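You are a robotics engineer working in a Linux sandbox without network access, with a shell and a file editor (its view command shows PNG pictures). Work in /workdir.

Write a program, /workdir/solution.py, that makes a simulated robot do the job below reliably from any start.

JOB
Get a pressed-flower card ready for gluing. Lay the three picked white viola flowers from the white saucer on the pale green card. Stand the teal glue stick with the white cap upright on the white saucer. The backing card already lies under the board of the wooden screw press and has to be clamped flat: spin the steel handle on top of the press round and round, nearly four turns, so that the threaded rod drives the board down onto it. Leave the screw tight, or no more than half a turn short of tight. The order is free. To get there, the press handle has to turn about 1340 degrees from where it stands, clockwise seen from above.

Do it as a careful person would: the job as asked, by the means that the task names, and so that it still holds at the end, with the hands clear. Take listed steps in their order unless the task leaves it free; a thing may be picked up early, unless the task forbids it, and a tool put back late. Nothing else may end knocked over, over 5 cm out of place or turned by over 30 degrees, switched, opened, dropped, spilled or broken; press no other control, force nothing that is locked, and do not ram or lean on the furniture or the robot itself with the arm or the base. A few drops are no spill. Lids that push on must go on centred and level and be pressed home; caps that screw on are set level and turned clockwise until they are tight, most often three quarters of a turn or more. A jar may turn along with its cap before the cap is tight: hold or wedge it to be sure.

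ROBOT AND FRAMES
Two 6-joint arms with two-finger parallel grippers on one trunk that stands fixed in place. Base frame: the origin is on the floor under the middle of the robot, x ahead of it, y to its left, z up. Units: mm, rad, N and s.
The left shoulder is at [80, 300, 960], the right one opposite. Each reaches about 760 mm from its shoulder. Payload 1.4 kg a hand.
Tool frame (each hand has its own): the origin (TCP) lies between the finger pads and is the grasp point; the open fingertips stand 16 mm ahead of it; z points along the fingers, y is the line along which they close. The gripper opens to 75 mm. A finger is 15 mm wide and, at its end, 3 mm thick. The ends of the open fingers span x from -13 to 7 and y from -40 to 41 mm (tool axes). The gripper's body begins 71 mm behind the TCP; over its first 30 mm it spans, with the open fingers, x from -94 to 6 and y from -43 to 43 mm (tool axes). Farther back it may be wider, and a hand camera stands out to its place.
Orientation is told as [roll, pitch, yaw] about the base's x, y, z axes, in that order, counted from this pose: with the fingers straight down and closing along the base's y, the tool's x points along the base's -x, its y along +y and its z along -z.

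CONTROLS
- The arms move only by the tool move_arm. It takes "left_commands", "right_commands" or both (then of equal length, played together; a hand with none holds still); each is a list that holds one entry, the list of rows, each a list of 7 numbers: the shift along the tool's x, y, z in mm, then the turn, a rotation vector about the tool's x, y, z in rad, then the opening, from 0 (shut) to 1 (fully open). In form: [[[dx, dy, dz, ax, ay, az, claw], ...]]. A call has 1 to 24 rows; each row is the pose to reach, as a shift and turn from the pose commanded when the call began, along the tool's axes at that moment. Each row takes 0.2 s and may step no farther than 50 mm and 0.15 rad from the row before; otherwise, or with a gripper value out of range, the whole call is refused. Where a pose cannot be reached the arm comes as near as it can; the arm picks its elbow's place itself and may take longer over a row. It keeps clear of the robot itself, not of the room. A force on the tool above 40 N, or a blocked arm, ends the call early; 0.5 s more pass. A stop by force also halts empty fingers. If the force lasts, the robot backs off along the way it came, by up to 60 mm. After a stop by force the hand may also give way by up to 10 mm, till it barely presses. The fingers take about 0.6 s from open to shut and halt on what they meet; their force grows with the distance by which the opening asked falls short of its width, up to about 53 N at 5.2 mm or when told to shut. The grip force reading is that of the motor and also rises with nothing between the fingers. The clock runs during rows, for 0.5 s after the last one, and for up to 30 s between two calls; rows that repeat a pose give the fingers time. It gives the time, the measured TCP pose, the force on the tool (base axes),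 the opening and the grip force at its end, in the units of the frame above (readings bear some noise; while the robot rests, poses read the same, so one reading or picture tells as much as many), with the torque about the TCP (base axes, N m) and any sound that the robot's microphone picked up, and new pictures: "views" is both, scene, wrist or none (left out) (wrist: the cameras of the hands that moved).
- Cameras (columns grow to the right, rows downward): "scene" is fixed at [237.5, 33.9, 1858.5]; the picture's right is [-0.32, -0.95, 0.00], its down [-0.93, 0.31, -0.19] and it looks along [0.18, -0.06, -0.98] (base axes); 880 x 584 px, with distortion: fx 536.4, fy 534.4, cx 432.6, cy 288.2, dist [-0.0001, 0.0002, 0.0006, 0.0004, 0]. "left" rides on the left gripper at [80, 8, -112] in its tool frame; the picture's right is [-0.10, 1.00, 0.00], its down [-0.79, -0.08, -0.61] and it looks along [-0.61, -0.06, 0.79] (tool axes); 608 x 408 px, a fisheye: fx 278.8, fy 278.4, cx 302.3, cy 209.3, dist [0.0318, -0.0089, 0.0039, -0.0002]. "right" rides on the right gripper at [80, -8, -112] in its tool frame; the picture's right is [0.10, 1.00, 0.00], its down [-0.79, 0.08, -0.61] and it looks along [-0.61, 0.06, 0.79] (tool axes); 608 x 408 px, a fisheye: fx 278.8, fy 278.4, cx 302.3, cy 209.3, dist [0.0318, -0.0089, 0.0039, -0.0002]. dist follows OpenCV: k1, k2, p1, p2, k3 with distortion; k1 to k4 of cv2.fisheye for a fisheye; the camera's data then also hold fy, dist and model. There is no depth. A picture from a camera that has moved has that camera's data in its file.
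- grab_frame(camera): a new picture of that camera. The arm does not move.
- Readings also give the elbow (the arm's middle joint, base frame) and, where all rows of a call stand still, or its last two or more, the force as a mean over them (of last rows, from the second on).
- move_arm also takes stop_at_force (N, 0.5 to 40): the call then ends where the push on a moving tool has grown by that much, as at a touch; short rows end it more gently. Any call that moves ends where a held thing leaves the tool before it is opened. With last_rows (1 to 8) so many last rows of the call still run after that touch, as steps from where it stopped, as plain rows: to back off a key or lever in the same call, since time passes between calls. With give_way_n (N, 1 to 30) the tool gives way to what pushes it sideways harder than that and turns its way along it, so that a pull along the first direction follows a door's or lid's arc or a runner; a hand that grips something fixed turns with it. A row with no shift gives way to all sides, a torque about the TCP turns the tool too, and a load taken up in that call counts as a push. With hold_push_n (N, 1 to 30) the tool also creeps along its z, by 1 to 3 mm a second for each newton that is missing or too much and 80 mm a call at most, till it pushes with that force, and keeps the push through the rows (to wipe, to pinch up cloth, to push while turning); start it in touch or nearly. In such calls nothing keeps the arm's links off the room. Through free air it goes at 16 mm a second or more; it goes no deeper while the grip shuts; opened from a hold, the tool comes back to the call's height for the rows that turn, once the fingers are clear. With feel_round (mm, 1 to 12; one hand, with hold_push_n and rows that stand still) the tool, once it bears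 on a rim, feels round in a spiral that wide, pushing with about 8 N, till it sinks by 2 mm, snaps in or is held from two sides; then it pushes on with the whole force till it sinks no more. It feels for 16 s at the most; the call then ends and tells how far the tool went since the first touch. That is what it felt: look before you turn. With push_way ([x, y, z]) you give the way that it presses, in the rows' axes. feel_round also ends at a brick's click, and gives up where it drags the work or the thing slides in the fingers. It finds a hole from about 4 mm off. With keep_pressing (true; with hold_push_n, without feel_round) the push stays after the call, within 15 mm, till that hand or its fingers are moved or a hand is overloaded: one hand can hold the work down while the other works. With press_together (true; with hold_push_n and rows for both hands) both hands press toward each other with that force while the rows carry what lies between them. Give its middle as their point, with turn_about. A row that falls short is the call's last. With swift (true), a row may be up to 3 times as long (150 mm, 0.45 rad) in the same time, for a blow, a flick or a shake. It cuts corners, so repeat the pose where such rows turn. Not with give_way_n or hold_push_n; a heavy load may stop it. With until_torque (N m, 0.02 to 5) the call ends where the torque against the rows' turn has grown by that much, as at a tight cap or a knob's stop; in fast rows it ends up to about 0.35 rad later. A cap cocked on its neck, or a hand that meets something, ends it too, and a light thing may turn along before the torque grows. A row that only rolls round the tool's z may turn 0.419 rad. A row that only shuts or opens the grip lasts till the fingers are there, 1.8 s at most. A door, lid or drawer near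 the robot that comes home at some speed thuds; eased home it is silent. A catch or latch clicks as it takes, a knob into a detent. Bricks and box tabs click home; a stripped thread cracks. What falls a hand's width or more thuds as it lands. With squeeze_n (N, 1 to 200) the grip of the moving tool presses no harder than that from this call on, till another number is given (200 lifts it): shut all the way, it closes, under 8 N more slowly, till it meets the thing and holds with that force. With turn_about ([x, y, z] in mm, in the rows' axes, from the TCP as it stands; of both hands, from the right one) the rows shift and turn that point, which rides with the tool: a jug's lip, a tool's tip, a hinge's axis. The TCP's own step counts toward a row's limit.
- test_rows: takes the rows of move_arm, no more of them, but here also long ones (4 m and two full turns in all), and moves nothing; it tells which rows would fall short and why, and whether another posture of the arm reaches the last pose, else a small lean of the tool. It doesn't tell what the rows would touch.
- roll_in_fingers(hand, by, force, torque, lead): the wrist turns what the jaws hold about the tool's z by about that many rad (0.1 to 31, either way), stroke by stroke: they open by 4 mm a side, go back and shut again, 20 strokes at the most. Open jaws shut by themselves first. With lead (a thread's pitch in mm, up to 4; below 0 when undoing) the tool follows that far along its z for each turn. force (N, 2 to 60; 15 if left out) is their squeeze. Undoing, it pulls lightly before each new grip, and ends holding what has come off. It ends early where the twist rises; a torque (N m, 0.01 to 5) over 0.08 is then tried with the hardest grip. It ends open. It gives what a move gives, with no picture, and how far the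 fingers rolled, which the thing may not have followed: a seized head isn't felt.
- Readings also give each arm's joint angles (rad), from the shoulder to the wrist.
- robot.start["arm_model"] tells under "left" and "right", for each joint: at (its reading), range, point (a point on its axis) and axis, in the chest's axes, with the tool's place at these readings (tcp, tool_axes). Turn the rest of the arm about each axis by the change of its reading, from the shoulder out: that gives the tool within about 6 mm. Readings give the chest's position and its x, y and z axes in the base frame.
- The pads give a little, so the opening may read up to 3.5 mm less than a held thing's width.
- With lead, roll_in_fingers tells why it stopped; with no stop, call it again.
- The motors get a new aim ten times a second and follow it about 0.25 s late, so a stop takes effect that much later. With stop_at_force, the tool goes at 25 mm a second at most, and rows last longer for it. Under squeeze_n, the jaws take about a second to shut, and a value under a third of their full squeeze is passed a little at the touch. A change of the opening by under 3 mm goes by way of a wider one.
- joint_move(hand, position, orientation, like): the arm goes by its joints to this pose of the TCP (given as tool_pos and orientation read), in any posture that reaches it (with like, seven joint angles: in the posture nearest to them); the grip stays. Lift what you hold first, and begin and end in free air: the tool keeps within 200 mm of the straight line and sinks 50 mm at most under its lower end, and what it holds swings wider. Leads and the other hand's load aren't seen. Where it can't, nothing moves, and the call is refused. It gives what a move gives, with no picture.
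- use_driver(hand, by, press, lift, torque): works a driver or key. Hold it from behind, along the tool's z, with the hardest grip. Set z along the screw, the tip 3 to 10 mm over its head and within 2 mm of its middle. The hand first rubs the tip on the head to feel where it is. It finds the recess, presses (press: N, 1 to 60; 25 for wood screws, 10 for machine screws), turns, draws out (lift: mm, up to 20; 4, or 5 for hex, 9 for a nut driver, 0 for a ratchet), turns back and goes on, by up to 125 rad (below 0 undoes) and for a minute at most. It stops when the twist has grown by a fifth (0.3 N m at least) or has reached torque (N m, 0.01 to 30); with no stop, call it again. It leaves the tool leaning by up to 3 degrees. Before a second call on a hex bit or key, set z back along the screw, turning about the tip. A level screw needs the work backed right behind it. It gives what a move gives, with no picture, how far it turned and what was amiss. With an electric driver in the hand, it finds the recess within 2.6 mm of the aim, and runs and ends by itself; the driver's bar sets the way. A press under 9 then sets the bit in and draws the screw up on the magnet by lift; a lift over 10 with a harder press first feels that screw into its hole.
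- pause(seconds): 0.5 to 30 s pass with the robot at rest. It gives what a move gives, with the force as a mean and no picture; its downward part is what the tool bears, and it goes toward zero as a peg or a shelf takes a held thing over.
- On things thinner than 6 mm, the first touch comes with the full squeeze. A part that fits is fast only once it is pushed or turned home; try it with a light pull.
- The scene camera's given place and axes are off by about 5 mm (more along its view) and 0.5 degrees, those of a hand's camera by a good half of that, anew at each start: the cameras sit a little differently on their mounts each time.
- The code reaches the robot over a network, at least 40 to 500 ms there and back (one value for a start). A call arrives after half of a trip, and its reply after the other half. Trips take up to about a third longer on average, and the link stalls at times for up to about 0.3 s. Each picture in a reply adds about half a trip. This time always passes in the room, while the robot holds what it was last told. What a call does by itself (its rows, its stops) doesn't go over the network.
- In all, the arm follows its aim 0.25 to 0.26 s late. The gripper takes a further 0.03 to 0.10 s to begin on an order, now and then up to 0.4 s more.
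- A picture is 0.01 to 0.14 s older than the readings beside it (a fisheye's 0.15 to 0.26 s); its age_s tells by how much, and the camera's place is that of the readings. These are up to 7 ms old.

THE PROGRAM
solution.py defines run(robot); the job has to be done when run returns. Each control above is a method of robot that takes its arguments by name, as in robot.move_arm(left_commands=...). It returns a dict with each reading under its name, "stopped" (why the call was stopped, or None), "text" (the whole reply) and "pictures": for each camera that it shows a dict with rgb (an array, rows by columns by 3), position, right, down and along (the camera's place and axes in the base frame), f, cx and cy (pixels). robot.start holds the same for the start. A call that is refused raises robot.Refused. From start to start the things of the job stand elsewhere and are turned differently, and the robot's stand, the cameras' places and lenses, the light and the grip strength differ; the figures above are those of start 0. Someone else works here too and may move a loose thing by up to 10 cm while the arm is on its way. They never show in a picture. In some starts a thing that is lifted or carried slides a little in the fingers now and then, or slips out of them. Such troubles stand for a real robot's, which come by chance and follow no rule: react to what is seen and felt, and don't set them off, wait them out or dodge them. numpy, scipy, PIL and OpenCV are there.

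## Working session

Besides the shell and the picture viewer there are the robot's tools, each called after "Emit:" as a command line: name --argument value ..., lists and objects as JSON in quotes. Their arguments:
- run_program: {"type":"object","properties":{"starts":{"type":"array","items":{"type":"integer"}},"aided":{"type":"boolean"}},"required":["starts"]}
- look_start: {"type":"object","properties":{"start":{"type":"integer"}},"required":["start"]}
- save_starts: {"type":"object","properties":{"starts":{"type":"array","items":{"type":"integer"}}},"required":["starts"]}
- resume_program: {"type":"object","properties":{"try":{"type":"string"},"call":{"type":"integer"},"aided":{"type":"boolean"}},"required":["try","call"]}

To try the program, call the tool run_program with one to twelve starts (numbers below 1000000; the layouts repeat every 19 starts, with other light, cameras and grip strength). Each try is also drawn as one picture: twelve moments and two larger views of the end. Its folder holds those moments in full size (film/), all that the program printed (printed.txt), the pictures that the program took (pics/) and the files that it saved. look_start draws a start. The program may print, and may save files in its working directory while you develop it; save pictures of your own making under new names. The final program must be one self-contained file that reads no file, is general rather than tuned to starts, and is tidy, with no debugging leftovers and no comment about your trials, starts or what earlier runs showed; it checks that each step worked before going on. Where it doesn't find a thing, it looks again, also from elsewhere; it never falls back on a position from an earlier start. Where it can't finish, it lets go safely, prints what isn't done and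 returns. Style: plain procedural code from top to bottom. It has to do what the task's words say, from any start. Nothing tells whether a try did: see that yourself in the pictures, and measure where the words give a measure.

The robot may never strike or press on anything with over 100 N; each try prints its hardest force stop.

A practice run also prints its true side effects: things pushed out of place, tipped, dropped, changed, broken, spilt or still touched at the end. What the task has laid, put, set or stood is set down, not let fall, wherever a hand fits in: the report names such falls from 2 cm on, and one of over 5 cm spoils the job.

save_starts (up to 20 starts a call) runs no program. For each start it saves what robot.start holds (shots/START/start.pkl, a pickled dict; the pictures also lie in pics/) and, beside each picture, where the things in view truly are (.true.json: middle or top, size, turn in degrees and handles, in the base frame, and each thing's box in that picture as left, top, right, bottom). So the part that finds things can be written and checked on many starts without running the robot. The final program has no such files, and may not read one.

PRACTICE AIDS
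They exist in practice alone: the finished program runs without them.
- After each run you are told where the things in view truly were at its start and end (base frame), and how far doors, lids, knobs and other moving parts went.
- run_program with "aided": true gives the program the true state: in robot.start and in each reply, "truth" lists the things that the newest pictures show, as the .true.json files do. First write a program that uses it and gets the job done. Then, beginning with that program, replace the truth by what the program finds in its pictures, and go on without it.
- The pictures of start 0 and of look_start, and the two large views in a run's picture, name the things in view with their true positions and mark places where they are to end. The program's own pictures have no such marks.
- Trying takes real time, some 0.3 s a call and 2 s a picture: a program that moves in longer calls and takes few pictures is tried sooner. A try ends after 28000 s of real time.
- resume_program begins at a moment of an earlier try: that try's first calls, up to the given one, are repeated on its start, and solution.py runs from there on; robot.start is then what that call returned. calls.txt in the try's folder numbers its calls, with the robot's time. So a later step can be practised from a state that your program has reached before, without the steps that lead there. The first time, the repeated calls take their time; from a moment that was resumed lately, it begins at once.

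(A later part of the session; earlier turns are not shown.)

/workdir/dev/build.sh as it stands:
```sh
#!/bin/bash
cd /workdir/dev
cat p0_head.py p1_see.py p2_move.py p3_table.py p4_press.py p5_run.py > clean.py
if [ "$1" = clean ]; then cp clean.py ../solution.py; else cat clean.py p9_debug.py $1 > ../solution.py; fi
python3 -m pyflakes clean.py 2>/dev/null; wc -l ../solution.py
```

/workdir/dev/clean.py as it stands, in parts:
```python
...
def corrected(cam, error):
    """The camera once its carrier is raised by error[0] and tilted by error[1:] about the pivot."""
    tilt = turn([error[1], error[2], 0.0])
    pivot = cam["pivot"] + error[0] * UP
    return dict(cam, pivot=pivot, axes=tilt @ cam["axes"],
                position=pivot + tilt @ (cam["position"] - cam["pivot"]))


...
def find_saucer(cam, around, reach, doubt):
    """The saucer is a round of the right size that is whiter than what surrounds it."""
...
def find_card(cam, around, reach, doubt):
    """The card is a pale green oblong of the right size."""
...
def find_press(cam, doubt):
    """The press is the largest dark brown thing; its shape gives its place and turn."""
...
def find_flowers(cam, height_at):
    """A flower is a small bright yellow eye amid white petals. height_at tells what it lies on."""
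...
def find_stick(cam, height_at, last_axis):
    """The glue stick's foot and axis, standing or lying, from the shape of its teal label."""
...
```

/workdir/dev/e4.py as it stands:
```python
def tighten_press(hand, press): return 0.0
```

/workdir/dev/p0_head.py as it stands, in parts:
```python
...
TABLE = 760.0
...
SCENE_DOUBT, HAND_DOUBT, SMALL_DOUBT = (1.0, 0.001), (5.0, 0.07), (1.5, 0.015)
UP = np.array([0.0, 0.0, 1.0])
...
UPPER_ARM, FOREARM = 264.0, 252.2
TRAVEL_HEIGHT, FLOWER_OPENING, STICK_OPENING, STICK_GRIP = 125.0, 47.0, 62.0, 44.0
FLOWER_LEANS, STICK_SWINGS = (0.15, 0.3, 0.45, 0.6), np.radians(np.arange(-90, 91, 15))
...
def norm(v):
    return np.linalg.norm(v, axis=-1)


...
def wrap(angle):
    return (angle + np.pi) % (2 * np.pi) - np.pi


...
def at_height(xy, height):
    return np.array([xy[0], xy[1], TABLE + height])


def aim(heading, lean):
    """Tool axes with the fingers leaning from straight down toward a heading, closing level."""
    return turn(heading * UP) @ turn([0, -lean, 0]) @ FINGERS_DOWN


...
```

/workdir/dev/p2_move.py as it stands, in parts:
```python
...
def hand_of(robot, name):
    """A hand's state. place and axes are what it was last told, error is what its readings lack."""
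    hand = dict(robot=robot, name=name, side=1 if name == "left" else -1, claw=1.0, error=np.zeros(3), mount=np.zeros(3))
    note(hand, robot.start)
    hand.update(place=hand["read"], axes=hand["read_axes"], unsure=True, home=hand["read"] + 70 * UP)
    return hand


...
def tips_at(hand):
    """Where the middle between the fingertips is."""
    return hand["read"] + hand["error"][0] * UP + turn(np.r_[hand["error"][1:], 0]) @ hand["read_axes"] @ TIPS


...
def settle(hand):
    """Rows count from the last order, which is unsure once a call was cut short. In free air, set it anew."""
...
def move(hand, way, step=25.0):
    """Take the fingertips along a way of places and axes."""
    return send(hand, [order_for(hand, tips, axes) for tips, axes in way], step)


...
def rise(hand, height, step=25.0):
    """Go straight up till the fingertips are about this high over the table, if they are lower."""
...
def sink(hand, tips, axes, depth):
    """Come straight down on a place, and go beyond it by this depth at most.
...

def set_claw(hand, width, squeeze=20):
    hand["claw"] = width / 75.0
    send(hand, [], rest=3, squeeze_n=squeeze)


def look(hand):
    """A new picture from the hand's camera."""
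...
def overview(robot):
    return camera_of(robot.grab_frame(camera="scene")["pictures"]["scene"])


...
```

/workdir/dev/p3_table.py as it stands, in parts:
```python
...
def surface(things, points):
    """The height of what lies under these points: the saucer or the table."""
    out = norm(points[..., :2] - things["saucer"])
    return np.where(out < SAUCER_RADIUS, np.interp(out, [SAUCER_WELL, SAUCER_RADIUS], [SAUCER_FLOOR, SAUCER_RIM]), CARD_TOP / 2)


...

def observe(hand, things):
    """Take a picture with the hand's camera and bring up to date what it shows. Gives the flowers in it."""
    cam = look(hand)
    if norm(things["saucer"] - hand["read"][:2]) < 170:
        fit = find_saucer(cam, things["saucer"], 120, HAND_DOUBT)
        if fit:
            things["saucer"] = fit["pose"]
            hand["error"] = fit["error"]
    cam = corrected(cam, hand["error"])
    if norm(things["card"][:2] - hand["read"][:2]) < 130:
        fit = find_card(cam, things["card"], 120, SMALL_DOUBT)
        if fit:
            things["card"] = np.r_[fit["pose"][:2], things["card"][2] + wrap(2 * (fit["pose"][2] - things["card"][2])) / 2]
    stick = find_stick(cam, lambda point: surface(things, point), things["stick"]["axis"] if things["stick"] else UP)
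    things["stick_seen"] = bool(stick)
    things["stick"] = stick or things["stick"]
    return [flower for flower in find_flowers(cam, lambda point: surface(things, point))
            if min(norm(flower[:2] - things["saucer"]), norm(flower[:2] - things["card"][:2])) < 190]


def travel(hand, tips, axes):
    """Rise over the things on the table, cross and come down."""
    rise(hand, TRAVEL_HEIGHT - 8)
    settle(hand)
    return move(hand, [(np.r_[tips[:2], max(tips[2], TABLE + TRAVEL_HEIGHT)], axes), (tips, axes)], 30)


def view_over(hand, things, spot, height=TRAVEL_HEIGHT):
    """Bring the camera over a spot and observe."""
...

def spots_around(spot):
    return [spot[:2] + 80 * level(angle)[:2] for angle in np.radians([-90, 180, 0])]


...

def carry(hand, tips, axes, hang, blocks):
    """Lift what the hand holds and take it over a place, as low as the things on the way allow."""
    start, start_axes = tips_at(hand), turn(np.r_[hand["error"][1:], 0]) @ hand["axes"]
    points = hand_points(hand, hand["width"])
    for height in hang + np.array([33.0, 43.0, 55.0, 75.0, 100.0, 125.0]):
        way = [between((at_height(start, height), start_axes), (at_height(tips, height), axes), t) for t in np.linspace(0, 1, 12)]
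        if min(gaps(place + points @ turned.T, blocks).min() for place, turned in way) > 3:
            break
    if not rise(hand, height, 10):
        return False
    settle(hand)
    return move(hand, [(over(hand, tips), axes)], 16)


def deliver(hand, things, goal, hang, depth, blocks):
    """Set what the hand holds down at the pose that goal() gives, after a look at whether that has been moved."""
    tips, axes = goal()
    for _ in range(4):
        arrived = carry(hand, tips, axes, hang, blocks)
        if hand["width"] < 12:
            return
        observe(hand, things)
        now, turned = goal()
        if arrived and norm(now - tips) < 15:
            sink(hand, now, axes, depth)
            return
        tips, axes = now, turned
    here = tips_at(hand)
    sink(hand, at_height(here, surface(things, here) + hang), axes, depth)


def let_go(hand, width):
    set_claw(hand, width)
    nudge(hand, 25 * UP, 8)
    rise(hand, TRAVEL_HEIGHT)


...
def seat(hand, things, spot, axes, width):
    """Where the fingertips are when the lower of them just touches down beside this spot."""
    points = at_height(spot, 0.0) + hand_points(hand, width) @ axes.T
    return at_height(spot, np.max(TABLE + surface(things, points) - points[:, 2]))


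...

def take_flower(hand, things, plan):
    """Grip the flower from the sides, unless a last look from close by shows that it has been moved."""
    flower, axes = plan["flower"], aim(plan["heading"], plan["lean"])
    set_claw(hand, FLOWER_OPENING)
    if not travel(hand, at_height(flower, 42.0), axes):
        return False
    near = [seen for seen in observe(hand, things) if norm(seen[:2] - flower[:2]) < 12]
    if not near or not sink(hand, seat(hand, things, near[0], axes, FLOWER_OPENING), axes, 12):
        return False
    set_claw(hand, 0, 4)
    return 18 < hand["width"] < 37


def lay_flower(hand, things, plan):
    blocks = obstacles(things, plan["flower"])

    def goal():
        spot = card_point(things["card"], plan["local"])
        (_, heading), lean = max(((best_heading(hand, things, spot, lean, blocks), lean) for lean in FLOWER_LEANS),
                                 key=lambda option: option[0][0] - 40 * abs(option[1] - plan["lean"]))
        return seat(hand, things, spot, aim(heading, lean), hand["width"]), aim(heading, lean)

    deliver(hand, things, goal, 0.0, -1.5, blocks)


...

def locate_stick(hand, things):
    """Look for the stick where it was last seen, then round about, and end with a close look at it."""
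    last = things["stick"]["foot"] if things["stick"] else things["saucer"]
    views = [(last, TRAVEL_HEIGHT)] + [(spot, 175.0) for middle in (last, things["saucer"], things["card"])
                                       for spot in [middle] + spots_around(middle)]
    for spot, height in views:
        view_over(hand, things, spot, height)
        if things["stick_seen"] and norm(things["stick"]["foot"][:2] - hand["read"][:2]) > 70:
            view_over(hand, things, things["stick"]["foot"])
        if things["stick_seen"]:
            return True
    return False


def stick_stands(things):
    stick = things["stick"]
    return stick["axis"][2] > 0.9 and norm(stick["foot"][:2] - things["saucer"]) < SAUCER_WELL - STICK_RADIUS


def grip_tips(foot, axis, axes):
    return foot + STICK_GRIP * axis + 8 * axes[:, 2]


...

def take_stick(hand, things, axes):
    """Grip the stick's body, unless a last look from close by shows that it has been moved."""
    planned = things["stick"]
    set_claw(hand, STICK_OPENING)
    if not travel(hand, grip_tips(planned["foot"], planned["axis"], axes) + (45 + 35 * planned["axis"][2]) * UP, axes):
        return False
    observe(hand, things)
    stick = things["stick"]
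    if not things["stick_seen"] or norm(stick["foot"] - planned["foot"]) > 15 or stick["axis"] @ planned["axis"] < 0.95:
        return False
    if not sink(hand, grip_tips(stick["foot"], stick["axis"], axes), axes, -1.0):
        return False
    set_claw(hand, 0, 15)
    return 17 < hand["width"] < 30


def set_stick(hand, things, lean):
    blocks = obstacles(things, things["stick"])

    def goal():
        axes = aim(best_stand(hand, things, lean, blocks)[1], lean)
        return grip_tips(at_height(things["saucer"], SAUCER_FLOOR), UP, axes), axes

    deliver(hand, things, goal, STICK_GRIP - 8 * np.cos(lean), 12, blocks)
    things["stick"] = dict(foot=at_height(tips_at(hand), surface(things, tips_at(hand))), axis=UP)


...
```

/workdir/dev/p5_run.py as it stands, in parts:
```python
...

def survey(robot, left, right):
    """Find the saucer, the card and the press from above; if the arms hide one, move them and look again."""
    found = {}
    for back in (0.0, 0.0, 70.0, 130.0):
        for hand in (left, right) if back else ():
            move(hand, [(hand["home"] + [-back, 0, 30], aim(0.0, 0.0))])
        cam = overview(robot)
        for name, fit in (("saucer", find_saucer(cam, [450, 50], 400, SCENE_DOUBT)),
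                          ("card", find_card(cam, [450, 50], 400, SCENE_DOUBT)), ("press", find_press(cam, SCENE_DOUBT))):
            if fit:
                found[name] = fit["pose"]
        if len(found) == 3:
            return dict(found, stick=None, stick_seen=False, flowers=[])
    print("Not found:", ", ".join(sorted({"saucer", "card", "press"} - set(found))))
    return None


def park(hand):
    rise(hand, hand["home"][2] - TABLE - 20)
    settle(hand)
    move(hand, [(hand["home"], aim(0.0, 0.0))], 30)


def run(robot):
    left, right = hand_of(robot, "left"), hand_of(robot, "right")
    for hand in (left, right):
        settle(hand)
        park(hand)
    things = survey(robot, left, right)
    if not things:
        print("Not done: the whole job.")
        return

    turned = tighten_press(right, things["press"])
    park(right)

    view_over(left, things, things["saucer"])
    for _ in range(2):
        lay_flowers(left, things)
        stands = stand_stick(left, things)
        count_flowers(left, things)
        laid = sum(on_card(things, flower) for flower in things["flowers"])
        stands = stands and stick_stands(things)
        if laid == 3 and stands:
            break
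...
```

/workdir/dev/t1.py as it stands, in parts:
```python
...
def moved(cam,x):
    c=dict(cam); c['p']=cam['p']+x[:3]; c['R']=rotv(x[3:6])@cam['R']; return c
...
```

```bash
cd /workdir/dev && python3 - <<'E'
p='/workdir/dev/p3_table.py'
s=open(p).read()
def swap(a,b,new):
    global s
    i=s.index(a); j=s.index(b) if b else len(s)
    s=s[:i]+new+s[j:]
swap('def observe','def travel','''def survey(hands):
    """Find the saucer, the card and the press from above. If the arms hide one, draw them back and look again."""
    found = {}
    for back in (0.0, 0.0, 70.0, 130.0):
        for hand in hands:
            park(hand, back)
        cam = overview(hands[0]["robot"])
        for name, fit in (("saucer", find_saucer(cam, [450, 50], 400, SCENE_DOUBT)),
                          ("card", find_card(cam, [450, 50], 400, SCENE_DOUBT)), ("press", find_press(cam, SCENE_DOUBT))):
            if fit:
                found[name] = fit["pose"]
        if len(found) == 3:
            break
    return found


def observe(hand, things):
    """Take a picture with the hand's camera and bring up to date what it shows. Gives the flowers in it."""
    cam, seen = look(hand), {}
    if norm(things["saucer"] - hand["read"][:2]) < 170:
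        fit = find_saucer(cam, things["saucer"], 120, HAND_DOUBT)
        if fit:
            seen["saucer"], hand["error"] = fit["pose"], fit["error"]
    cam = corrected(cam, hand["error"])
    if norm(things["card"][:2] - hand["read"][:2]) < 130:
        fit = find_card(cam, things["card"], 120, SMALL_DOUBT)
        if fit:
            seen["card"] = np.r_[fit["pose"][:2], things["card"][2] + wrap(2 * (fit["pose"][2] - things["card"][2])) / 2]
    things.update(seen)
    stick = find_stick(cam, lambda point: surface(things, point), things["stick"]["axis"] if things["stick"] else UP)
    if stick:
        seen["stick"] = things["stick"] = stick
    things["seen"] = set(seen)
    return [flower for flower in find_flowers(cam, lambda point: surface(things, point))
            if min(norm(flower[:2] - things["saucer"]), norm(flower[:2] - things["card"][:2])) < 190]


''')
swap('def spots_around','def carry','''def view_thing(hand, things, name):
    """Observe over the card or the saucer. If it isn't there, seek it from above again."""
    flowers = view_over(hand, things, things[name])
    if name not in things["seen"]:
        things[name] = survey([hand]).get(name, things[name])
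        flowers = view_over(hand, things, things[name])
    return flowers


def search_spots(middles):
    return [middle[:2] + 80 * np.array(way) for middle in middles for way in ((0, 0), (0, -1), (-1, 0), (1, 0), (0, 1))]


def count_flowers(hand, things):
    """Look over the card and the saucer, and farther afield if that doesn't show all three flowers."""
    found = []
    for view in ["card", "saucer"] + search_spots([things["saucer"], things["card"]]):
        if isinstance(view, str):
            flowers = view_thing(hand, things, view)
        elif len(found) < 3:
            flowers = view_over(hand, things, view, SEARCH_HEIGHT)
        else:
            break
        for flower in flowers:
            distance = norm(flower - hand["read"])
            same = [pair for pair in found if norm(pair[0] - flower) < 22]
            if all(distance < pair[1] for pair in same):
                found = [pair for pair in found if norm(pair[0] - flower) >= 22] + [(flower, distance)]
    things["flowers"] = [flower for flower, _ in sorted(found, key=lambda pair: pair[1])[:3]]


''')
swap('def deliver','def let_go','''def deliver(hand, things, goal, hang, depth, blocks):
    """Set what the hand holds down at the pose that goal() gives. Look whether that has been moved, on arrival and once down."""
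    tips, axes = goal()
    for _ in range(4):
        arrived = carry(hand, tips, axes, hang, blocks)
        if hand["width"] < 12:
            return
        observe(hand, things)
        if arrived and norm(goal()[0] - tips) < 15:
            tips = goal()[0]
            sink(hand, tips, axes, depth)
            observe(hand, things)
            if norm(goal()[0] - tips) < 15:
                return
        tips, axes = goal()
    here = tips_at(hand)
    sink(hand, at_height(here, surface(things, here) + hang), axes, depth)


''')
swap('def take_flower','def lay_flower(','''def take_flower(hand, things, plan):
    """Grip the flower from the sides, unless the looks on the way down show that it has been moved."""
    flower, axes = plan["flower"], aim(plan["heading"], plan["lean"])
    set_claw(hand, FLOWER_OPENING)
    if not travel(hand, at_height(flower, 42.0), axes):
        return False
    near = [seen for seen in observe(hand, things) if norm(seen[:2] - flower[:2]) < 12]
    if not near or not sink(hand, seat(hand, things, near[0], axes, FLOWER_OPENING), axes, 12):
        return False
    if 10 < min((norm(seen[:2] - tips_at(hand)[:2]) for seen in observe(hand, things)), default=0.0) < 38:
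        return False
    set_claw(hand, 0, 4)
    return 18 < hand["width"] < 37


''')
swap('def locate_stick','def stick_stands','''def locate_stick(hand, things):
    """Look for the stick where it was last seen, then round about, and end with a close look at it."""
    last = things["stick"]["foot"] if things["stick"] else things["saucer"]
    views = [(last, TRAVEL_HEIGHT)] + [(spot, SEARCH_HEIGHT) for spot in search_spots([last, things["saucer"], things["card"]])]
    for spot, height in views:
        view_over(hand, things, spot, height)
        if "stick" in things["seen"] and norm(things["stick"]["foot"][:2] - hand["read"][:2]) > 70:
            view_over(hand, things, things["stick"]["foot"])
        if "stick" in things["seen"]:
            return True
    return False


''')
swap('def take_stick','def set_stick','''def stick_moved(things, before, limit):
    stick = things["stick"]
    return norm(stick["foot"] - before["foot"]) > limit or stick["axis"] @ before["axis"] < 0.95


def take_stick(hand, things, axes):
    """Grip the stick's body, unless the looks on the way down show that it has been moved."""
    stick = things["stick"]
    set_claw(hand, STICK_OPENING)
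    if not travel(hand, grip_tips(stick["foot"], stick["axis"], axes) + (45 + 35 * stick["axis"][2]) * UP, axes):
        return False
    observe(hand, things)
    if "stick" not in things["seen"] or stick_moved(things, stick, 15):
        return False
    stick = things["stick"]
    tips = grip_tips(stick["foot"], stick["axis"], axes)
    if not sink(hand, tips, axes, -1.0) or tips_at(hand)[2] > tips[2] + 7:
        return False
    observe(hand, things)
    if stick_moved(things, stick, 12):
        return False
    set_claw(hand, 0, 15)
    return 17 < hand["width"] < 30


''')
open(p,'w').write(s)

p='/workdir/dev/p2_move.py'
s=open(p).read()
s=s.replace('''def set_claw(''','''def park(hand, back=0.0):
    rise(hand, hand["home"][2] - TABLE - 20)
    settle(hand)
    move(hand, [(hand["home"] + [-back, 0, 0.3 * back], aim(0.0, 0.0))], 30)


def set_claw(''')
open(p,'w').write(s)

p='/workdir/dev/p0_head.py'
s=open(p).read()
s=s.replace('TRAVEL_HEIGHT, FLOWER_OPENING, STICK_OPENING, STICK_GRIP = 125.0, 47.0, 62.0, 44.0','TRAVEL_HEIGHT, SEARCH_HEIGHT = 125.0, 175.0\nFLOWER_OPENING, STICK_OPENING, STICK_GRIP = 47.0, 62.0, 44.0')
open(p,'w').write(s)

p='/workdir/dev/p5_run.py'
s=open(p).read()
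swap('def survey','    turned = tighten','''def run(robot):
    left, right = hand_of(robot, "left"), hand_of(robot, "right")
    things = survey([left, right])
    if len(things) < 3:
        print("Not done: the whole job. Not found:", ", ".join(sorted({"saucer", "card", "press"} - set(things))))
        return
    things.update(stick=None, flowers=[], seen=set())

''')
s=s.replace('view_over(left, things, things["saucer"])','view_thing(left, things, "saucer")')
open(p,'w').write(s)
E
./build.sh e4.py; cat p5_run.py
```

```text
1185 ../solution.py


# ---------------------------------------------------------------- the job

def run(robot):
    left, right = hand_of(robot, "left"), hand_of(robot, "right")
    things = survey([left, right])
    if len(things) < 3:
        print("Not done: the whole job. Not found:", ", ".join(sorted({"saucer", "card", "press"} - set(things))))
        return
    things.update(stick=None, flowers=[], seen=set())

    turned = tighten_press(right, things["press"])
    park(right)

    view_thing(left, things, "saucer")
    for _ in range(2):
        lay_flowers(left, things)
        stands = stand_stick(left, things)
        count_flowers(left, things)
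        laid = sum(on_card(things, flower) for flower in things["flowers"])
        stands = stands and stick_stands(things)
        if laid == 3 and stands:
            break
    park(left)

    print(f"The press handle has been turned by {np.degrees(turned):.0f} degrees.")
    if turned < TURN_ASKED - 1.0:
        print("Not done: the press is not screwed down.")
    if laid < 3:
        print(f"Not done: only {laid} of the three flowers are seen on the card.")
    if not stands:
        print("Not done: the glue stick is not seen standing on the saucer.")
```

Emit:
run_program --starts '[11,12,13,14,15,16,17,18]' --aided true

```text
start 11: the program ran to its end; ended at 184 s after 167 calls; force stops 0; side effects: none; picture: runs/011_start11/film.png
truly, at the start (base frame, mm): picked viola flower middle [371.0, 237.0, 769.0], turned 135.0 degrees; green mount board top [545.0, 103.0, 761.0], turned -132.0 degrees; picked viola flower middle [378.0, 194.0, 769.0], turned 135.0 degrees; picked viola flower middle [414.0, 230.0, 769.0], turned 135.0 degrees; glue stick middle [346.0, 78.0, 802.0], turned 135.0 degrees; saucer middle [389.0, 219.0, 770.0], turned 135.0 degrees; press handle middle [648.0, -68.0, 981.0], turned to 1080.0 degrees (shut 0.0, open 2520.0); pencil with a brown lead middle [404.0, 461.0, 834.0], turned -121.0 degrees; pencil with a grey lead middle [418.0, 460.0, 833.0], turned -87.0 degrees; eight-b graphite pencil middle [387.0, 469.0, 842.0], turned -95.0 degrees; charcoal pencil middle [379.0, 476.0, 847.0], turned 57.0 degrees; pencil with a green lead middle [452.0, 475.0, 838.0], turned 18.0 degrees; four-b graphite pencil middle [372.0, 488.0, 844.0], turned -159.0 degrees; pencil with a slate grey lead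 middle [380.0, 489.0, 844.0], turned -122.0 degrees; pencil with a yellow lead middle [397.0, 483.0, 821.0], turned -99.0 degrees; ebony graphite pencil middle [370.0, 496.0, 850.0], turned -171.0 degrees
truly, at the end (base frame, mm): picked viola flower middle [533.0, 112.0, 764.0], turned -129.0 degrees; green mount board top [545.0, 104.0, 761.0], turned -132.0 degrees; picked viola flower middle [583.0, 118.0, 764.0], turned -147.0 degrees; picked viola flower middle [531.0, 66.0, 764.0], turned 89.0 degrees; glue stick middle [390.0, 222.0, 808.0], turned 159.0 degrees; saucer middle [389.0, 220.0, 770.0], turned 135.0 degrees; press handle middle [648.0, -68.0, 981.0], turned to 1080.0 degrees (shut 0.0, open 2520.0); glue stick cap middle [390.0, 222.0, 847.0], turned 159.0 degrees; charcoal pencil middle [379.0, 476.0, 847.0], turned 57.0 degrees; pencil with a brown lead middle [404.0, 461.0, 834.0], turned -121.0 degrees; pencil with a grey lead middle [418.0, 460.0, 833.0], turned -87.0 degrees; eight-b graphite pencil middle [387.0, 469.0, 842.0], turned -95.0 degrees; pencil with a green lead middle [452.0, 475.0, 838.0], turned 18.0 degrees; four-b graphite pencil middle [372.0, 488.0, 844.0], turned -159.0 degrees; pencil with a slate grey lead middle [380.0, 489.0, 844.0], turned -122.0 degrees; ebony graphite pencil middle [370.0, 496.0, 850.0], turned -171.0 degrees
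truly, parts that move: press handle turns from 0 (shut) to 2520 (open) degrees: 1080 at the start, 1080 to 1080 on the way, 1080 at the end; press platen slides from 0 (shut) to 70 (open) mm: 30 at the start, 30 to 30 on the way, 30 at the end
The press handle has been turned by 0 degrees.
Not done: the press is not screwed down.

start 12: the program ran to its end; ended at 255 s after 171 calls; force stops 0; side effects: none; picture: runs/011_start12/film.png
truly, at the start (base frame, mm): picked viola flower middle [336.0, 202.0, 769.0], turned 135.0 degrees; green mount board top [426.0, -6.0, 761.0], turned -155.0 degrees; picked viola flower middle [343.0, 159.0, 769.0], turned 135.0 degrees; picked viola flower middle [378.0, 194.0, 769.0], turned 135.0 degrees; glue stick middle [311.0, 42.0, 802.0], turned 135.0 degrees; saucer middle [354.0, 184.0, 770.0], turned 135.0 degrees; press handle middle [613.0, -103.0, 981.0], turned to 1080.0 degrees (shut 0.0, open 2520.0); pencil with a grey lead middle [383.0, 424.0, 833.0], turned -87.0 degrees; pencil with a brown lead middle [369.0, 425.0, 834.0], turned -121.0 degrees; pencil with a green lead middle [416.0, 440.0, 838.0], turned 18.0 degrees; eight-b graphite pencil middle [351.0, 434.0, 842.0], turned -95.0 degrees; charcoal pencil middle [344.0, 440.0, 847.0], turned 57.0 degrees; pencil with a violet lead middle [425.0, 456.0, 842.0], turned -23.0 degrees; pencil with a slate grey lead middle [345.0, 453.0, 844.0], turned -122.0 degrees; pencil with a yellow lead middle [361.0, 447.0, 821.0], turned -99.0 degrees; four-b graphite pencil middle [337.0, 453.0, 844.0], turned -159.0 degrees
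truly, at the end (base frame, mm): picked viola flower middle [418.0, 13.0, 764.0], turned -136.0 degrees; green mount board top [425.0, -2.0, 761.0], turned -155.0 degrees; picked viola flower middle [468.0, -4.0, 764.0], turned -144.0 degrees; picked viola flower middle [397.0, -30.0, 764.0], turned 48.0 degrees; glue stick middle [356.0, 183.0, 808.0], turned 158.0 degrees; saucer middle [352.0, 183.0, 770.0], turned 135.0 degrees; press handle middle [613.0, -103.0, 981.0], turned to 1080.0 degrees (shut 0.0, open 2520.0); glue stick cap middle [356.0, 183.0, 847.0], turned 158.0 degrees; pencil with a grey lead middle [383.0, 424.0, 833.0], turned -87.0 degrees; charcoal pencil middle [344.0, 440.0, 847.0], turned 57.0 degrees; pencil with a brown lead middle [369.0, 425.0, 834.0], turned -121.0 degrees; eight-b graphite pencil middle [351.0, 434.0, 842.0], turned -95.0 degrees; pencil with a green lead middle [416.0, 440.0, 838.0], turned 18.0 degrees; pencil with a violet lead middle [425.0, 456.0, 842.0], turned -23.0 degrees; pencil with a slate grey lead middle [345.0, 453.0, 844.0], turned -122.0 degrees; four-b graphite pencil middle [337.0, 453.0, 844.0], turned -159.0 degrees
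truly, parts that move: press handle turns from 0 (shut) to 2520 (open) degrees: 1080 at the start, 1080 to 1080 on the way, 1080 at the end; press platen slides from 0 (shut) to 70 (open) mm: 30 at the start, 30 to 30 on the way, 30 at the end
The press handle has been turned by 0 degrees.
Not done: the press is not screwed down.

start 13: the program ran to its end; ended at 190 s after 168 calls; force stops 0; side effects: none; picture: runs/011_start13/film.png
truly, at the start (base frame, mm): picked viola flower middle [265.0, 202.0, 769.0], turned 135.0 degrees; green mount board top [406.0, 71.0, 761.0], turned -131.0 degrees; picked viola flower middle [272.0, 159.0, 769.0], turned 135.0 degrees; picked viola flower middle [308.0, 194.0, 769.0], turned 135.0 degrees; glue stick middle [240.0, 42.0, 802.0], turned 135.0 degrees; saucer middle [283.0, 184.0, 770.0], turned 135.0 degrees; press handle middle [542.0, -103.0, 981.0], turned to 1080.0 degrees (shut 0.0, open 2520.0); pencil with a green lead middle [346.0, 440.0, 838.0], turned 18.0 degrees; pencil with a grey lead middle [312.0, 424.0, 833.0], turned -87.0 degrees; pencil with a violet lead middle [355.0, 456.0, 842.0], turned -23.0 degrees; pencil with a brown lead middle [298.0, 425.0, 834.0], turned -121.0 degrees; pencil with a sky blue lead middle [357.0, 464.0, 843.0], turned -4.0 degrees; eight-b graphite pencil middle [281.0, 434.0, 842.0], turned -95.0 degrees; charcoal pencil middle [273.0, 440.0, 847.0], turned 57.0 degrees; pencil with a light blue lead middle [343.0, 474.0, 827.0], turned 32.0 degrees; pencil with an orange lead middle [334.0, 475.0, 826.0], turned 36.0 degrees
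truly, at the end (base frame, mm): picked viola flower middle [393.0, 78.0, 764.0], turned -141.0 degrees; green mount board top [406.0, 65.0, 761.0], turned -132.0 degrees; picked viola flower middle [444.0, 84.0, 764.0], turned -133.0 degrees; picked viola flower middle [396.0, 29.0, 764.0], turned 69.0 degrees; glue stick middle [282.0, 186.0, 808.0], turned 161.0 degrees; saucer middle [283.0, 184.0, 770.0], turned 136.0 degrees; press handle middle [542.0, -103.0, 981.0], turned to 1080.0 degrees (shut 0.0, open 2520.0); pencil with a green lead middle [346.0, 440.0, 838.0], turned 18.0 degrees; glue stick cap middle [282.0, 186.0, 847.0], turned 161.0 degrees; pencil with a grey lead middle [312.0, 424.0, 833.0], turned -87.0 degrees; pencil with a violet lead middle [355.0, 456.0, 842.0], turned -23.0 degrees; pencil with a brown lead middle [298.0, 425.0, 834.0], turned -121.0 degrees; pencil with a sky blue lead middle [357.0, 464.0, 843.0], turned -4.0 degrees; eight-b graphite pencil middle [281.0, 434.0, 842.0], turned -95.0 degrees; pencil with a light blue lead middle [343.0, 474.0, 827.0], turned 32.0 degrees; pencil with an orange lead middle [334.0, 475.0, 826.0], turned 36.0 degrees
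truly, parts that move: press handle turns from 0 (shut) to 2520 (open) degrees: 1080 at the start, 1080 to 1080 on the way, 1080 at the end; press platen slides from 0 (shut) to 70 (open) mm: 30 at the start, 30 to 30 on the way, 30 at the end
The press handle has been turned by 0 degrees.
Not done: the press is not screwed down.

start 14: the program ran to its end; ended at 181 s after 163 calls; force stops 0; side effects: none; picture: runs/011_start14/film.png
truly, at the start (base frame, mm): picked viola flower middle [336.0, 272.0, 769.0], turned 135.0 degrees; green mount board top [513.0, 148.0, 761.0], turned 56.0 degrees; picked viola flower middle [343.0, 230.0, 769.0], turned 135.0 degrees; picked viola flower middle [378.0, 265.0, 769.0], turned 135.0 degrees; glue stick middle [311.0, 113.0, 802.0], turned 135.0 degrees; saucer middle [354.0, 255.0, 770.0], turned 135.0 degrees; press handle middle [613.0, -33.0, 981.0], turned to 1080.0 degrees (shut 0.0, open 2520.0); pencil with a grey lead middle [383.0, 495.0, 833.0], turned -87.0 degrees; pencil with a brown lead middle [369.0, 496.0, 834.0], turned -121.0 degrees; glue stick cap middle [311.0, 113.0, 841.0], turned 135.0 degrees; eight-b graphite pencil middle [351.0, 504.0, 842.0], turned -95.0 degrees; pencil with a green lead middle [416.0, 511.0, 838.0], turned 18.0 degrees; charcoal pencil middle [344.0, 511.0, 847.0], turned 57.0 degrees; mount board card middle [513.0, 148.0, 761.0], turned 59.0 degrees; pencil with a violet lead middle [425.0, 527.0, 842.0], turned -23.0 degrees; pencil with a yellow lead middle [361.0, 518.0, 821.0], turned -99.0 degrees
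truly, at the end (base frame, mm): picked viola flower middle [496.0, 151.0, 764.0], turned -130.0 degrees; green mount board top [510.0, 144.0, 761.0], turned 56.0 degrees; picked viola flower middle [544.0, 164.0, 764.0], turned -137.0 degrees; picked viola flower middle [502.0, 107.0, 764.0], turned 65.0 degrees; glue stick middle [357.0, 255.0, 808.0], turned 162.0 degrees; saucer middle [354.0, 255.0, 770.0], turned 135.0 degrees; press handle middle [613.0, -33.0, 981.0], turned to 1080.0 degrees (shut 0.0, open 2520.0); glue stick cap middle [357.0, 255.0, 847.0], turned 162.0 degrees; pencil with a grey lead middle [383.0, 495.0, 833.0], turned -87.0 degrees; pencil with a brown lead middle [369.0, 496.0, 834.0], turned -121.0 degrees; charcoal pencil middle [344.0, 511.0, 847.0], turned 57.0 degrees; eight-b graphite pencil middle [351.0, 504.0, 842.0], turned -95.0 degrees; pencil with a green lead middle [416.0, 511.0, 838.0], turned 18.0 degrees; pencil with a violet lead middle [425.0, 527.0, 842.0], turned -23.0 degrees; pencil with a slate grey lead middle [345.0, 524.0, 844.0], turned -122.0 degrees; four-b graphite pencil middle [337.0, 523.0, 844.0], turned -159.0 degrees
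truly, parts that move: press handle turns from 0 (shut) to 2520 (open) degrees: 1080 at the start, 1080 to 1080 on the way, 1080 at the end; press platen slides from 0 (shut) to 70 (open) mm: 30 at the start, 30 to 30 on the way, 30 at the end
The press handle has been turned by 0 degrees.
Not done: the press is not screwed down.

start 15: the program ran to its end; ended at 200 s after 166 calls; force stops 0; side effects: none; picture: runs/011_start15/film.png
truly, at the start (base frame, mm): picked viola flower middle [336.0, 202.0, 769.0], turned 135.0 degrees; green mount board top [486.0, 43.0, 761.0], turned -128.0 degrees; picked viola flower middle [343.0, 159.0, 769.0], turned 135.0 degrees; picked viola flower middle [378.0, 194.0, 769.0], turned 135.0 degrees; glue stick middle [311.0, 42.0, 802.0], turned 135.0 degrees; saucer middle [354.0, 184.0, 770.0], turned 135.0 degrees; press handle middle [613.0, -103.0, 981.0], turned to 1080.0 degrees (shut 0.0, open 2520.0); pencil with a grey lead middle [383.0, 424.0, 833.0], turned -87.0 degrees; pencil with a brown lead middle [369.0, 425.0, 834.0], turned -121.0 degrees; eight-b graphite pencil middle [351.0, 434.0, 842.0], turned -95.0 degrees; pencil with a green lead middle [416.0, 440.0, 838.0], turned 18.0 degrees; charcoal pencil middle [344.0, 440.0, 847.0], turned 57.0 degrees; pencil with a violet lead middle [425.0, 456.0, 842.0], turned -23.0 degrees; pencil with a slate grey lead middle [345.0, 453.0, 844.0], turned -122.0 degrees; pencil with a yellow lead middle [361.0, 447.0, 821.0], turned -99.0 degrees; four-b graphite pencil middle [337.0, 453.0, 844.0], turned -159.0 degrees
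truly, at the end (base frame, mm): picked viola flower middle [470.0, 56.0, 764.0], turned -130.0 degrees; green mount board top [483.0, 46.0, 761.0], turned -128.0 degrees; picked viola flower middle [520.0, 66.0, 764.0], turned -106.0 degrees; picked viola flower middle [474.0, 9.0, 764.0], turned 75.0 degrees; glue stick middle [355.0, 186.0, 808.0], turned 155.0 degrees; saucer middle [354.0, 185.0, 770.0], turned 136.0 degrees; press handle middle [613.0, -103.0, 981.0], turned to 1080.0 degrees (shut 0.0, open 2520.0); glue stick cap middle [355.0, 186.0, 847.0], turned 155.0 degrees; pencil with a grey lead middle [383.0, 424.0, 833.0], turned -87.0 degrees; charcoal pencil middle [344.0, 440.0, 847.0], turned 57.0 degrees; pencil with a brown lead middle [369.0, 425.0, 834.0], turned -121.0 degrees; eight-b graphite pencil middle [351.0, 434.0, 842.0], turned -95.0 degrees; pencil with a green lead middle [416.0, 440.0, 838.0], turned 18.0 degrees; pencil with a violet lead middle [425.0, 456.0, 842.0], turned -23.0 degrees; pencil with a slate grey lead middle [345.0, 453.0, 844.0], turned -122.0 degrees; four-b graphite pencil middle [337.0, 453.0, 844.0], turned -159.0 degrees
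truly, parts that move: press handle turns from 0 (shut) to 2520 (open) degrees: 1080 at the start, 1080 to 1080 on the way, 1080 at the end; press platen slides from 0 (shut) to 70 (open) mm: 30 at the start, 30 to 30 on the way, 30 at the end
The press handle has been turned by 0 degrees.
Not done: the press is not screwed down.

start 16: the program ran to its end; ended at 177 s after 163 calls; force stops 0; side effects: none; picture: runs/011_start16/film.png
truly, at the start (base frame, mm): picked viola flower middle [371.0, 237.0, 769.0], turned 135.0 degrees; green mount board top [542.0, 153.0, 761.0], turned -134.0 degrees; picked viola flower middle [378.0, 194.0, 769.0], turned 135.0 degrees; picked viola flower middle [414.0, 230.0, 769.0], turned 135.0 degrees; glue stick middle [346.0, 78.0, 802.0], turned 135.0 degrees; saucer middle [389.0, 219.0, 770.0], turned 135.0 degrees; press handle middle [648.0, -68.0, 981.0], turned to 1080.0 degrees (shut 0.0, open 2520.0); pencil with a brown lead middle [404.0, 461.0, 834.0], turned -121.0 degrees; pencil with a grey lead middle [418.0, 460.0, 833.0], turned -87.0 degrees; eight-b graphite pencil middle [387.0, 469.0, 842.0], turned -95.0 degrees; charcoal pencil middle [379.0, 476.0, 847.0], turned 57.0 degrees; pencil with a green lead middle [452.0, 475.0, 838.0], turned 18.0 degrees; four-b graphite pencil middle [372.0, 488.0, 844.0], turned -159.0 degrees; pencil with a slate grey lead middle [380.0, 489.0, 844.0], turned -122.0 degrees; pencil with a yellow lead middle [397.0, 483.0, 821.0], turned -99.0 degrees; ebony graphite pencil middle [370.0, 496.0, 850.0], turned -171.0 degrees
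truly, at the end (base frame, mm): picked viola flower middle [530.0, 163.0, 764.0], turned 139.0 degrees; green mount board top [542.0, 154.0, 761.0], turned -134.0 degrees; picked viola flower middle [581.0, 169.0, 764.0], turned -142.0 degrees; picked viola flower middle [527.0, 117.0, 764.0], turned 85.0 degrees; glue stick middle [390.0, 220.0, 808.0], turned 159.0 degrees; saucer middle [388.0, 220.0, 770.0], turned 135.0 degrees; press handle middle [648.0, -68.0, 981.0], turned to 1080.0 degrees (shut 0.0, open 2520.0); glue stick cap middle [390.0, 220.0, 847.0], turned 159.0 degrees; charcoal pencil middle [379.0, 476.0, 847.0], turned 57.0 degrees; pencil with a brown lead middle [404.0, 461.0, 834.0], turned -121.0 degrees; pencil with a grey lead middle [418.0, 460.0, 833.0], turned -87.0 degrees; eight-b graphite pencil middle [387.0, 469.0, 842.0], turned -95.0 degrees; pencil with a green lead middle [452.0, 475.0, 838.0], turned 18.0 degrees; four-b graphite pencil middle [372.0, 488.0, 844.0], turned -159.0 degrees; pencil with a slate grey lead middle [380.0, 489.0, 844.0], turned -122.0 degrees; ebony graphite pencil middle [370.0, 496.0, 850.0], turned -171.0 degrees
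truly, parts that move: press handle turns from 0 (shut) to 2520 (open) degrees: 1080 at the start, 1080 to 1080 on the way, 1080 at the end; press platen slides from 0 (shut) to 70 (open) mm: 30 at the start, 30 to 30 on the way, 30 at the end
The press handle has been turned by 0 degrees.
Not done: the press is not screwed down.

start 17: the program ran to its end; ended at 197 s after 167 calls; force stops 0; side effects: none; picture: runs/011_start17/film.png
truly, at the start (base frame, mm): picked viola flower middle [336.0, 202.0, 769.0], turned 135.0 degrees; green mount board top [522.0, 100.0, 761.0], turned 133.0 degrees; picked viola flower middle [343.0, 159.0, 769.0], turned 135.0 degrees; picked viola flower middle [378.0, 194.0, 769.0], turned 135.0 degrees; glue stick middle [311.0, 42.0, 802.0], turned 135.0 degrees; saucer middle [354.0, 184.0, 770.0], turned 135.0 degrees; press handle middle [613.0, -103.0, 981.0], turned to 1080.0 degrees (shut 0.0, open 2520.0); pencil with a grey lead middle [383.0, 424.0, 833.0], turned -87.0 degrees; pencil with a brown lead middle [369.0, 425.0, 834.0], turned -121.0 degrees; pencil with a green lead middle [416.0, 440.0, 838.0], turned 18.0 degrees; eight-b graphite pencil middle [351.0, 434.0, 842.0], turned -95.0 degrees; charcoal pencil middle [344.0, 440.0, 847.0], turned 57.0 degrees; pencil with a violet lead middle [425.0, 456.0, 842.0], turned -23.0 degrees; pencil with a yellow lead middle [361.0, 447.0, 821.0], turned -99.0 degrees; pencil with a slate grey lead middle [345.0, 453.0, 844.0], turned -122.0 degrees; four-b graphite pencil middle [337.0, 453.0, 844.0], turned -159.0 degrees
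truly, at the end (base frame, mm): picked viola flower middle [511.0, 91.0, 764.0], turned -122.0 degrees; green mount board top [521.0, 102.0, 761.0], turned 133.0 degrees; picked viola flower middle [566.0, 84.0, 764.0], turned -153.0 degrees; picked viola flower middle [502.0, 139.0, 764.0], turned 93.0 degrees; glue stick middle [353.0, 185.0, 808.0], turned 159.0 degrees; saucer middle [353.0, 185.0, 770.0], turned 136.0 degrees; press handle middle [613.0, -103.0, 981.0], turned to 1080.0 degrees (shut 0.0, open 2520.0); glue stick cap middle [353.0, 185.0, 847.0], turned 159.0 degrees; pencil with a grey lead middle [383.0, 424.0, 833.0], turned -87.0 degrees; pencil with a brown lead middle [369.0, 425.0, 834.0], turned -121.0 degrees; eight-b graphite pencil middle [351.0, 434.0, 842.0], turned -95.0 degrees; pencil with a green lead middle [416.0, 440.0, 838.0], turned 18.0 degrees; pencil with a violet lead middle [425.0, 456.0, 842.0], turned -23.0 degrees; pencil with a sky blue lead middle [428.0, 464.0, 843.0], turned -4.0 degrees; pencil with a yellow lead middle [361.0, 447.0, 821.0], turned -99.0 degrees; pencil with a light blue lead middle [414.0, 474.0, 827.0], turned 32.0 degrees
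truly, parts that move: press handle turns from 0 (shut) to 2520 (open) degrees: 1080 at the start, 1080 to 1080 on the way, 1080 at the end; press platen slides from 0 (shut) to 70 (open) mm: 30 at the start, 30 to 30 on the way, 30 at the end
The press handle has been turned by 0 degrees.
Not done: the press is not screwed down.

start 18: the program ran to its end; ended at 252 s after 168 calls; force stops 0; side effects: none; picture: runs/011_start18/film.png
truly, at the start (base frame, mm): picked viola flower middle [301.0, 166.0, 769.0], turned 135.0 degrees; green mount board top [482.0, 49.0, 761.0], turned -146.0 degrees; picked viola flower middle [308.0, 124.0, 769.0], turned 135.0 degrees; picked viola flower middle [343.0, 159.0, 769.0], turned 135.0 degrees; glue stick middle [276.0, 7.0, 802.0], turned 135.0 degrees; saucer middle [318.0, 148.0, 770.0], turned 135.0 degrees; press handle middle [577.0, -139.0, 981.0], turned to 1080.0 degrees (shut 0.0, open 2520.0); pencil with a green lead middle [381.0, 405.0, 838.0], turned 18.0 degrees; pencil with a grey lead middle [347.0, 389.0, 833.0], turned -87.0 degrees; pencil with a brown lead middle [334.0, 390.0, 834.0], turned -121.0 degrees; pencil with a violet lead middle [390.0, 421.0, 842.0], turned -23.0 degrees; pencil with a sky blue lead middle [392.0, 429.0, 843.0], turned -4.0 degrees; eight-b graphite pencil middle [316.0, 398.0, 842.0], turned -95.0 degrees; charcoal pencil middle [308.0, 405.0, 847.0], turned 57.0 degrees; pencil with a light blue lead middle [379.0, 439.0, 827.0], turned 32.0 degrees; pencil with a yellow lead middle [326.0, 412.0, 821.0], turned -99.0 degrees
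truly, at the end (base frame, mm): picked viola flower middle [517.0, 74.0, 764.0], turned 153.0 degrees; green mount board top [482.0, 50.0, 761.0], turned -146.0 degrees; picked viola flower middle [475.0, 66.0, 764.0], turned -80.0 degrees; picked viola flower middle [464.0, 18.0, 764.0], turned 72.0 degrees; glue stick middle [319.0, 149.0, 808.0], turned 155.0 degrees; saucer middle [319.0, 148.0, 770.0], turned 136.0 degrees; press handle middle [577.0, -139.0, 981.0], turned to 1080.0 degrees (shut 0.0, open 2520.0); pencil with a green lead middle [381.0, 405.0, 838.0], turned 18.0 degrees; pencil with a grey lead middle [347.0, 389.0, 833.0], turned -87.0 degrees; pencil with a violet lead middle [390.0, 421.0, 842.0], turned -23.0 degrees; charcoal pencil middle [308.0, 405.0, 847.0], turned 57.0 degrees; pencil with a brown lead middle [334.0, 390.0, 834.0], turned -121.0 degrees; eight-b graphite pencil middle [316.0, 398.0, 842.0], turned -95.0 degrees; pencil with a sky blue lead middle [392.0, 429.0, 843.0], turned -4.0 degrees; four-b graphite pencil middle [302.0, 417.0, 844.0], turned -159.0 degrees; pencil with a light blue lead middle [379.0, 439.0, 827.0], turned 32.0 degrees
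truly, parts that move: press handle turns from 0 (shut) to 2520 (open) degrees: 1080 at the start, 1080 to 1080 on the way, 1080 at the end; press platen slides from 0 (shut) to 70 (open) mm: 30 at the start, 30 to 30 on the way, 30 at the end
The press handle has been turned by 0 degrees.
Not done: the press is not screwed down.
```

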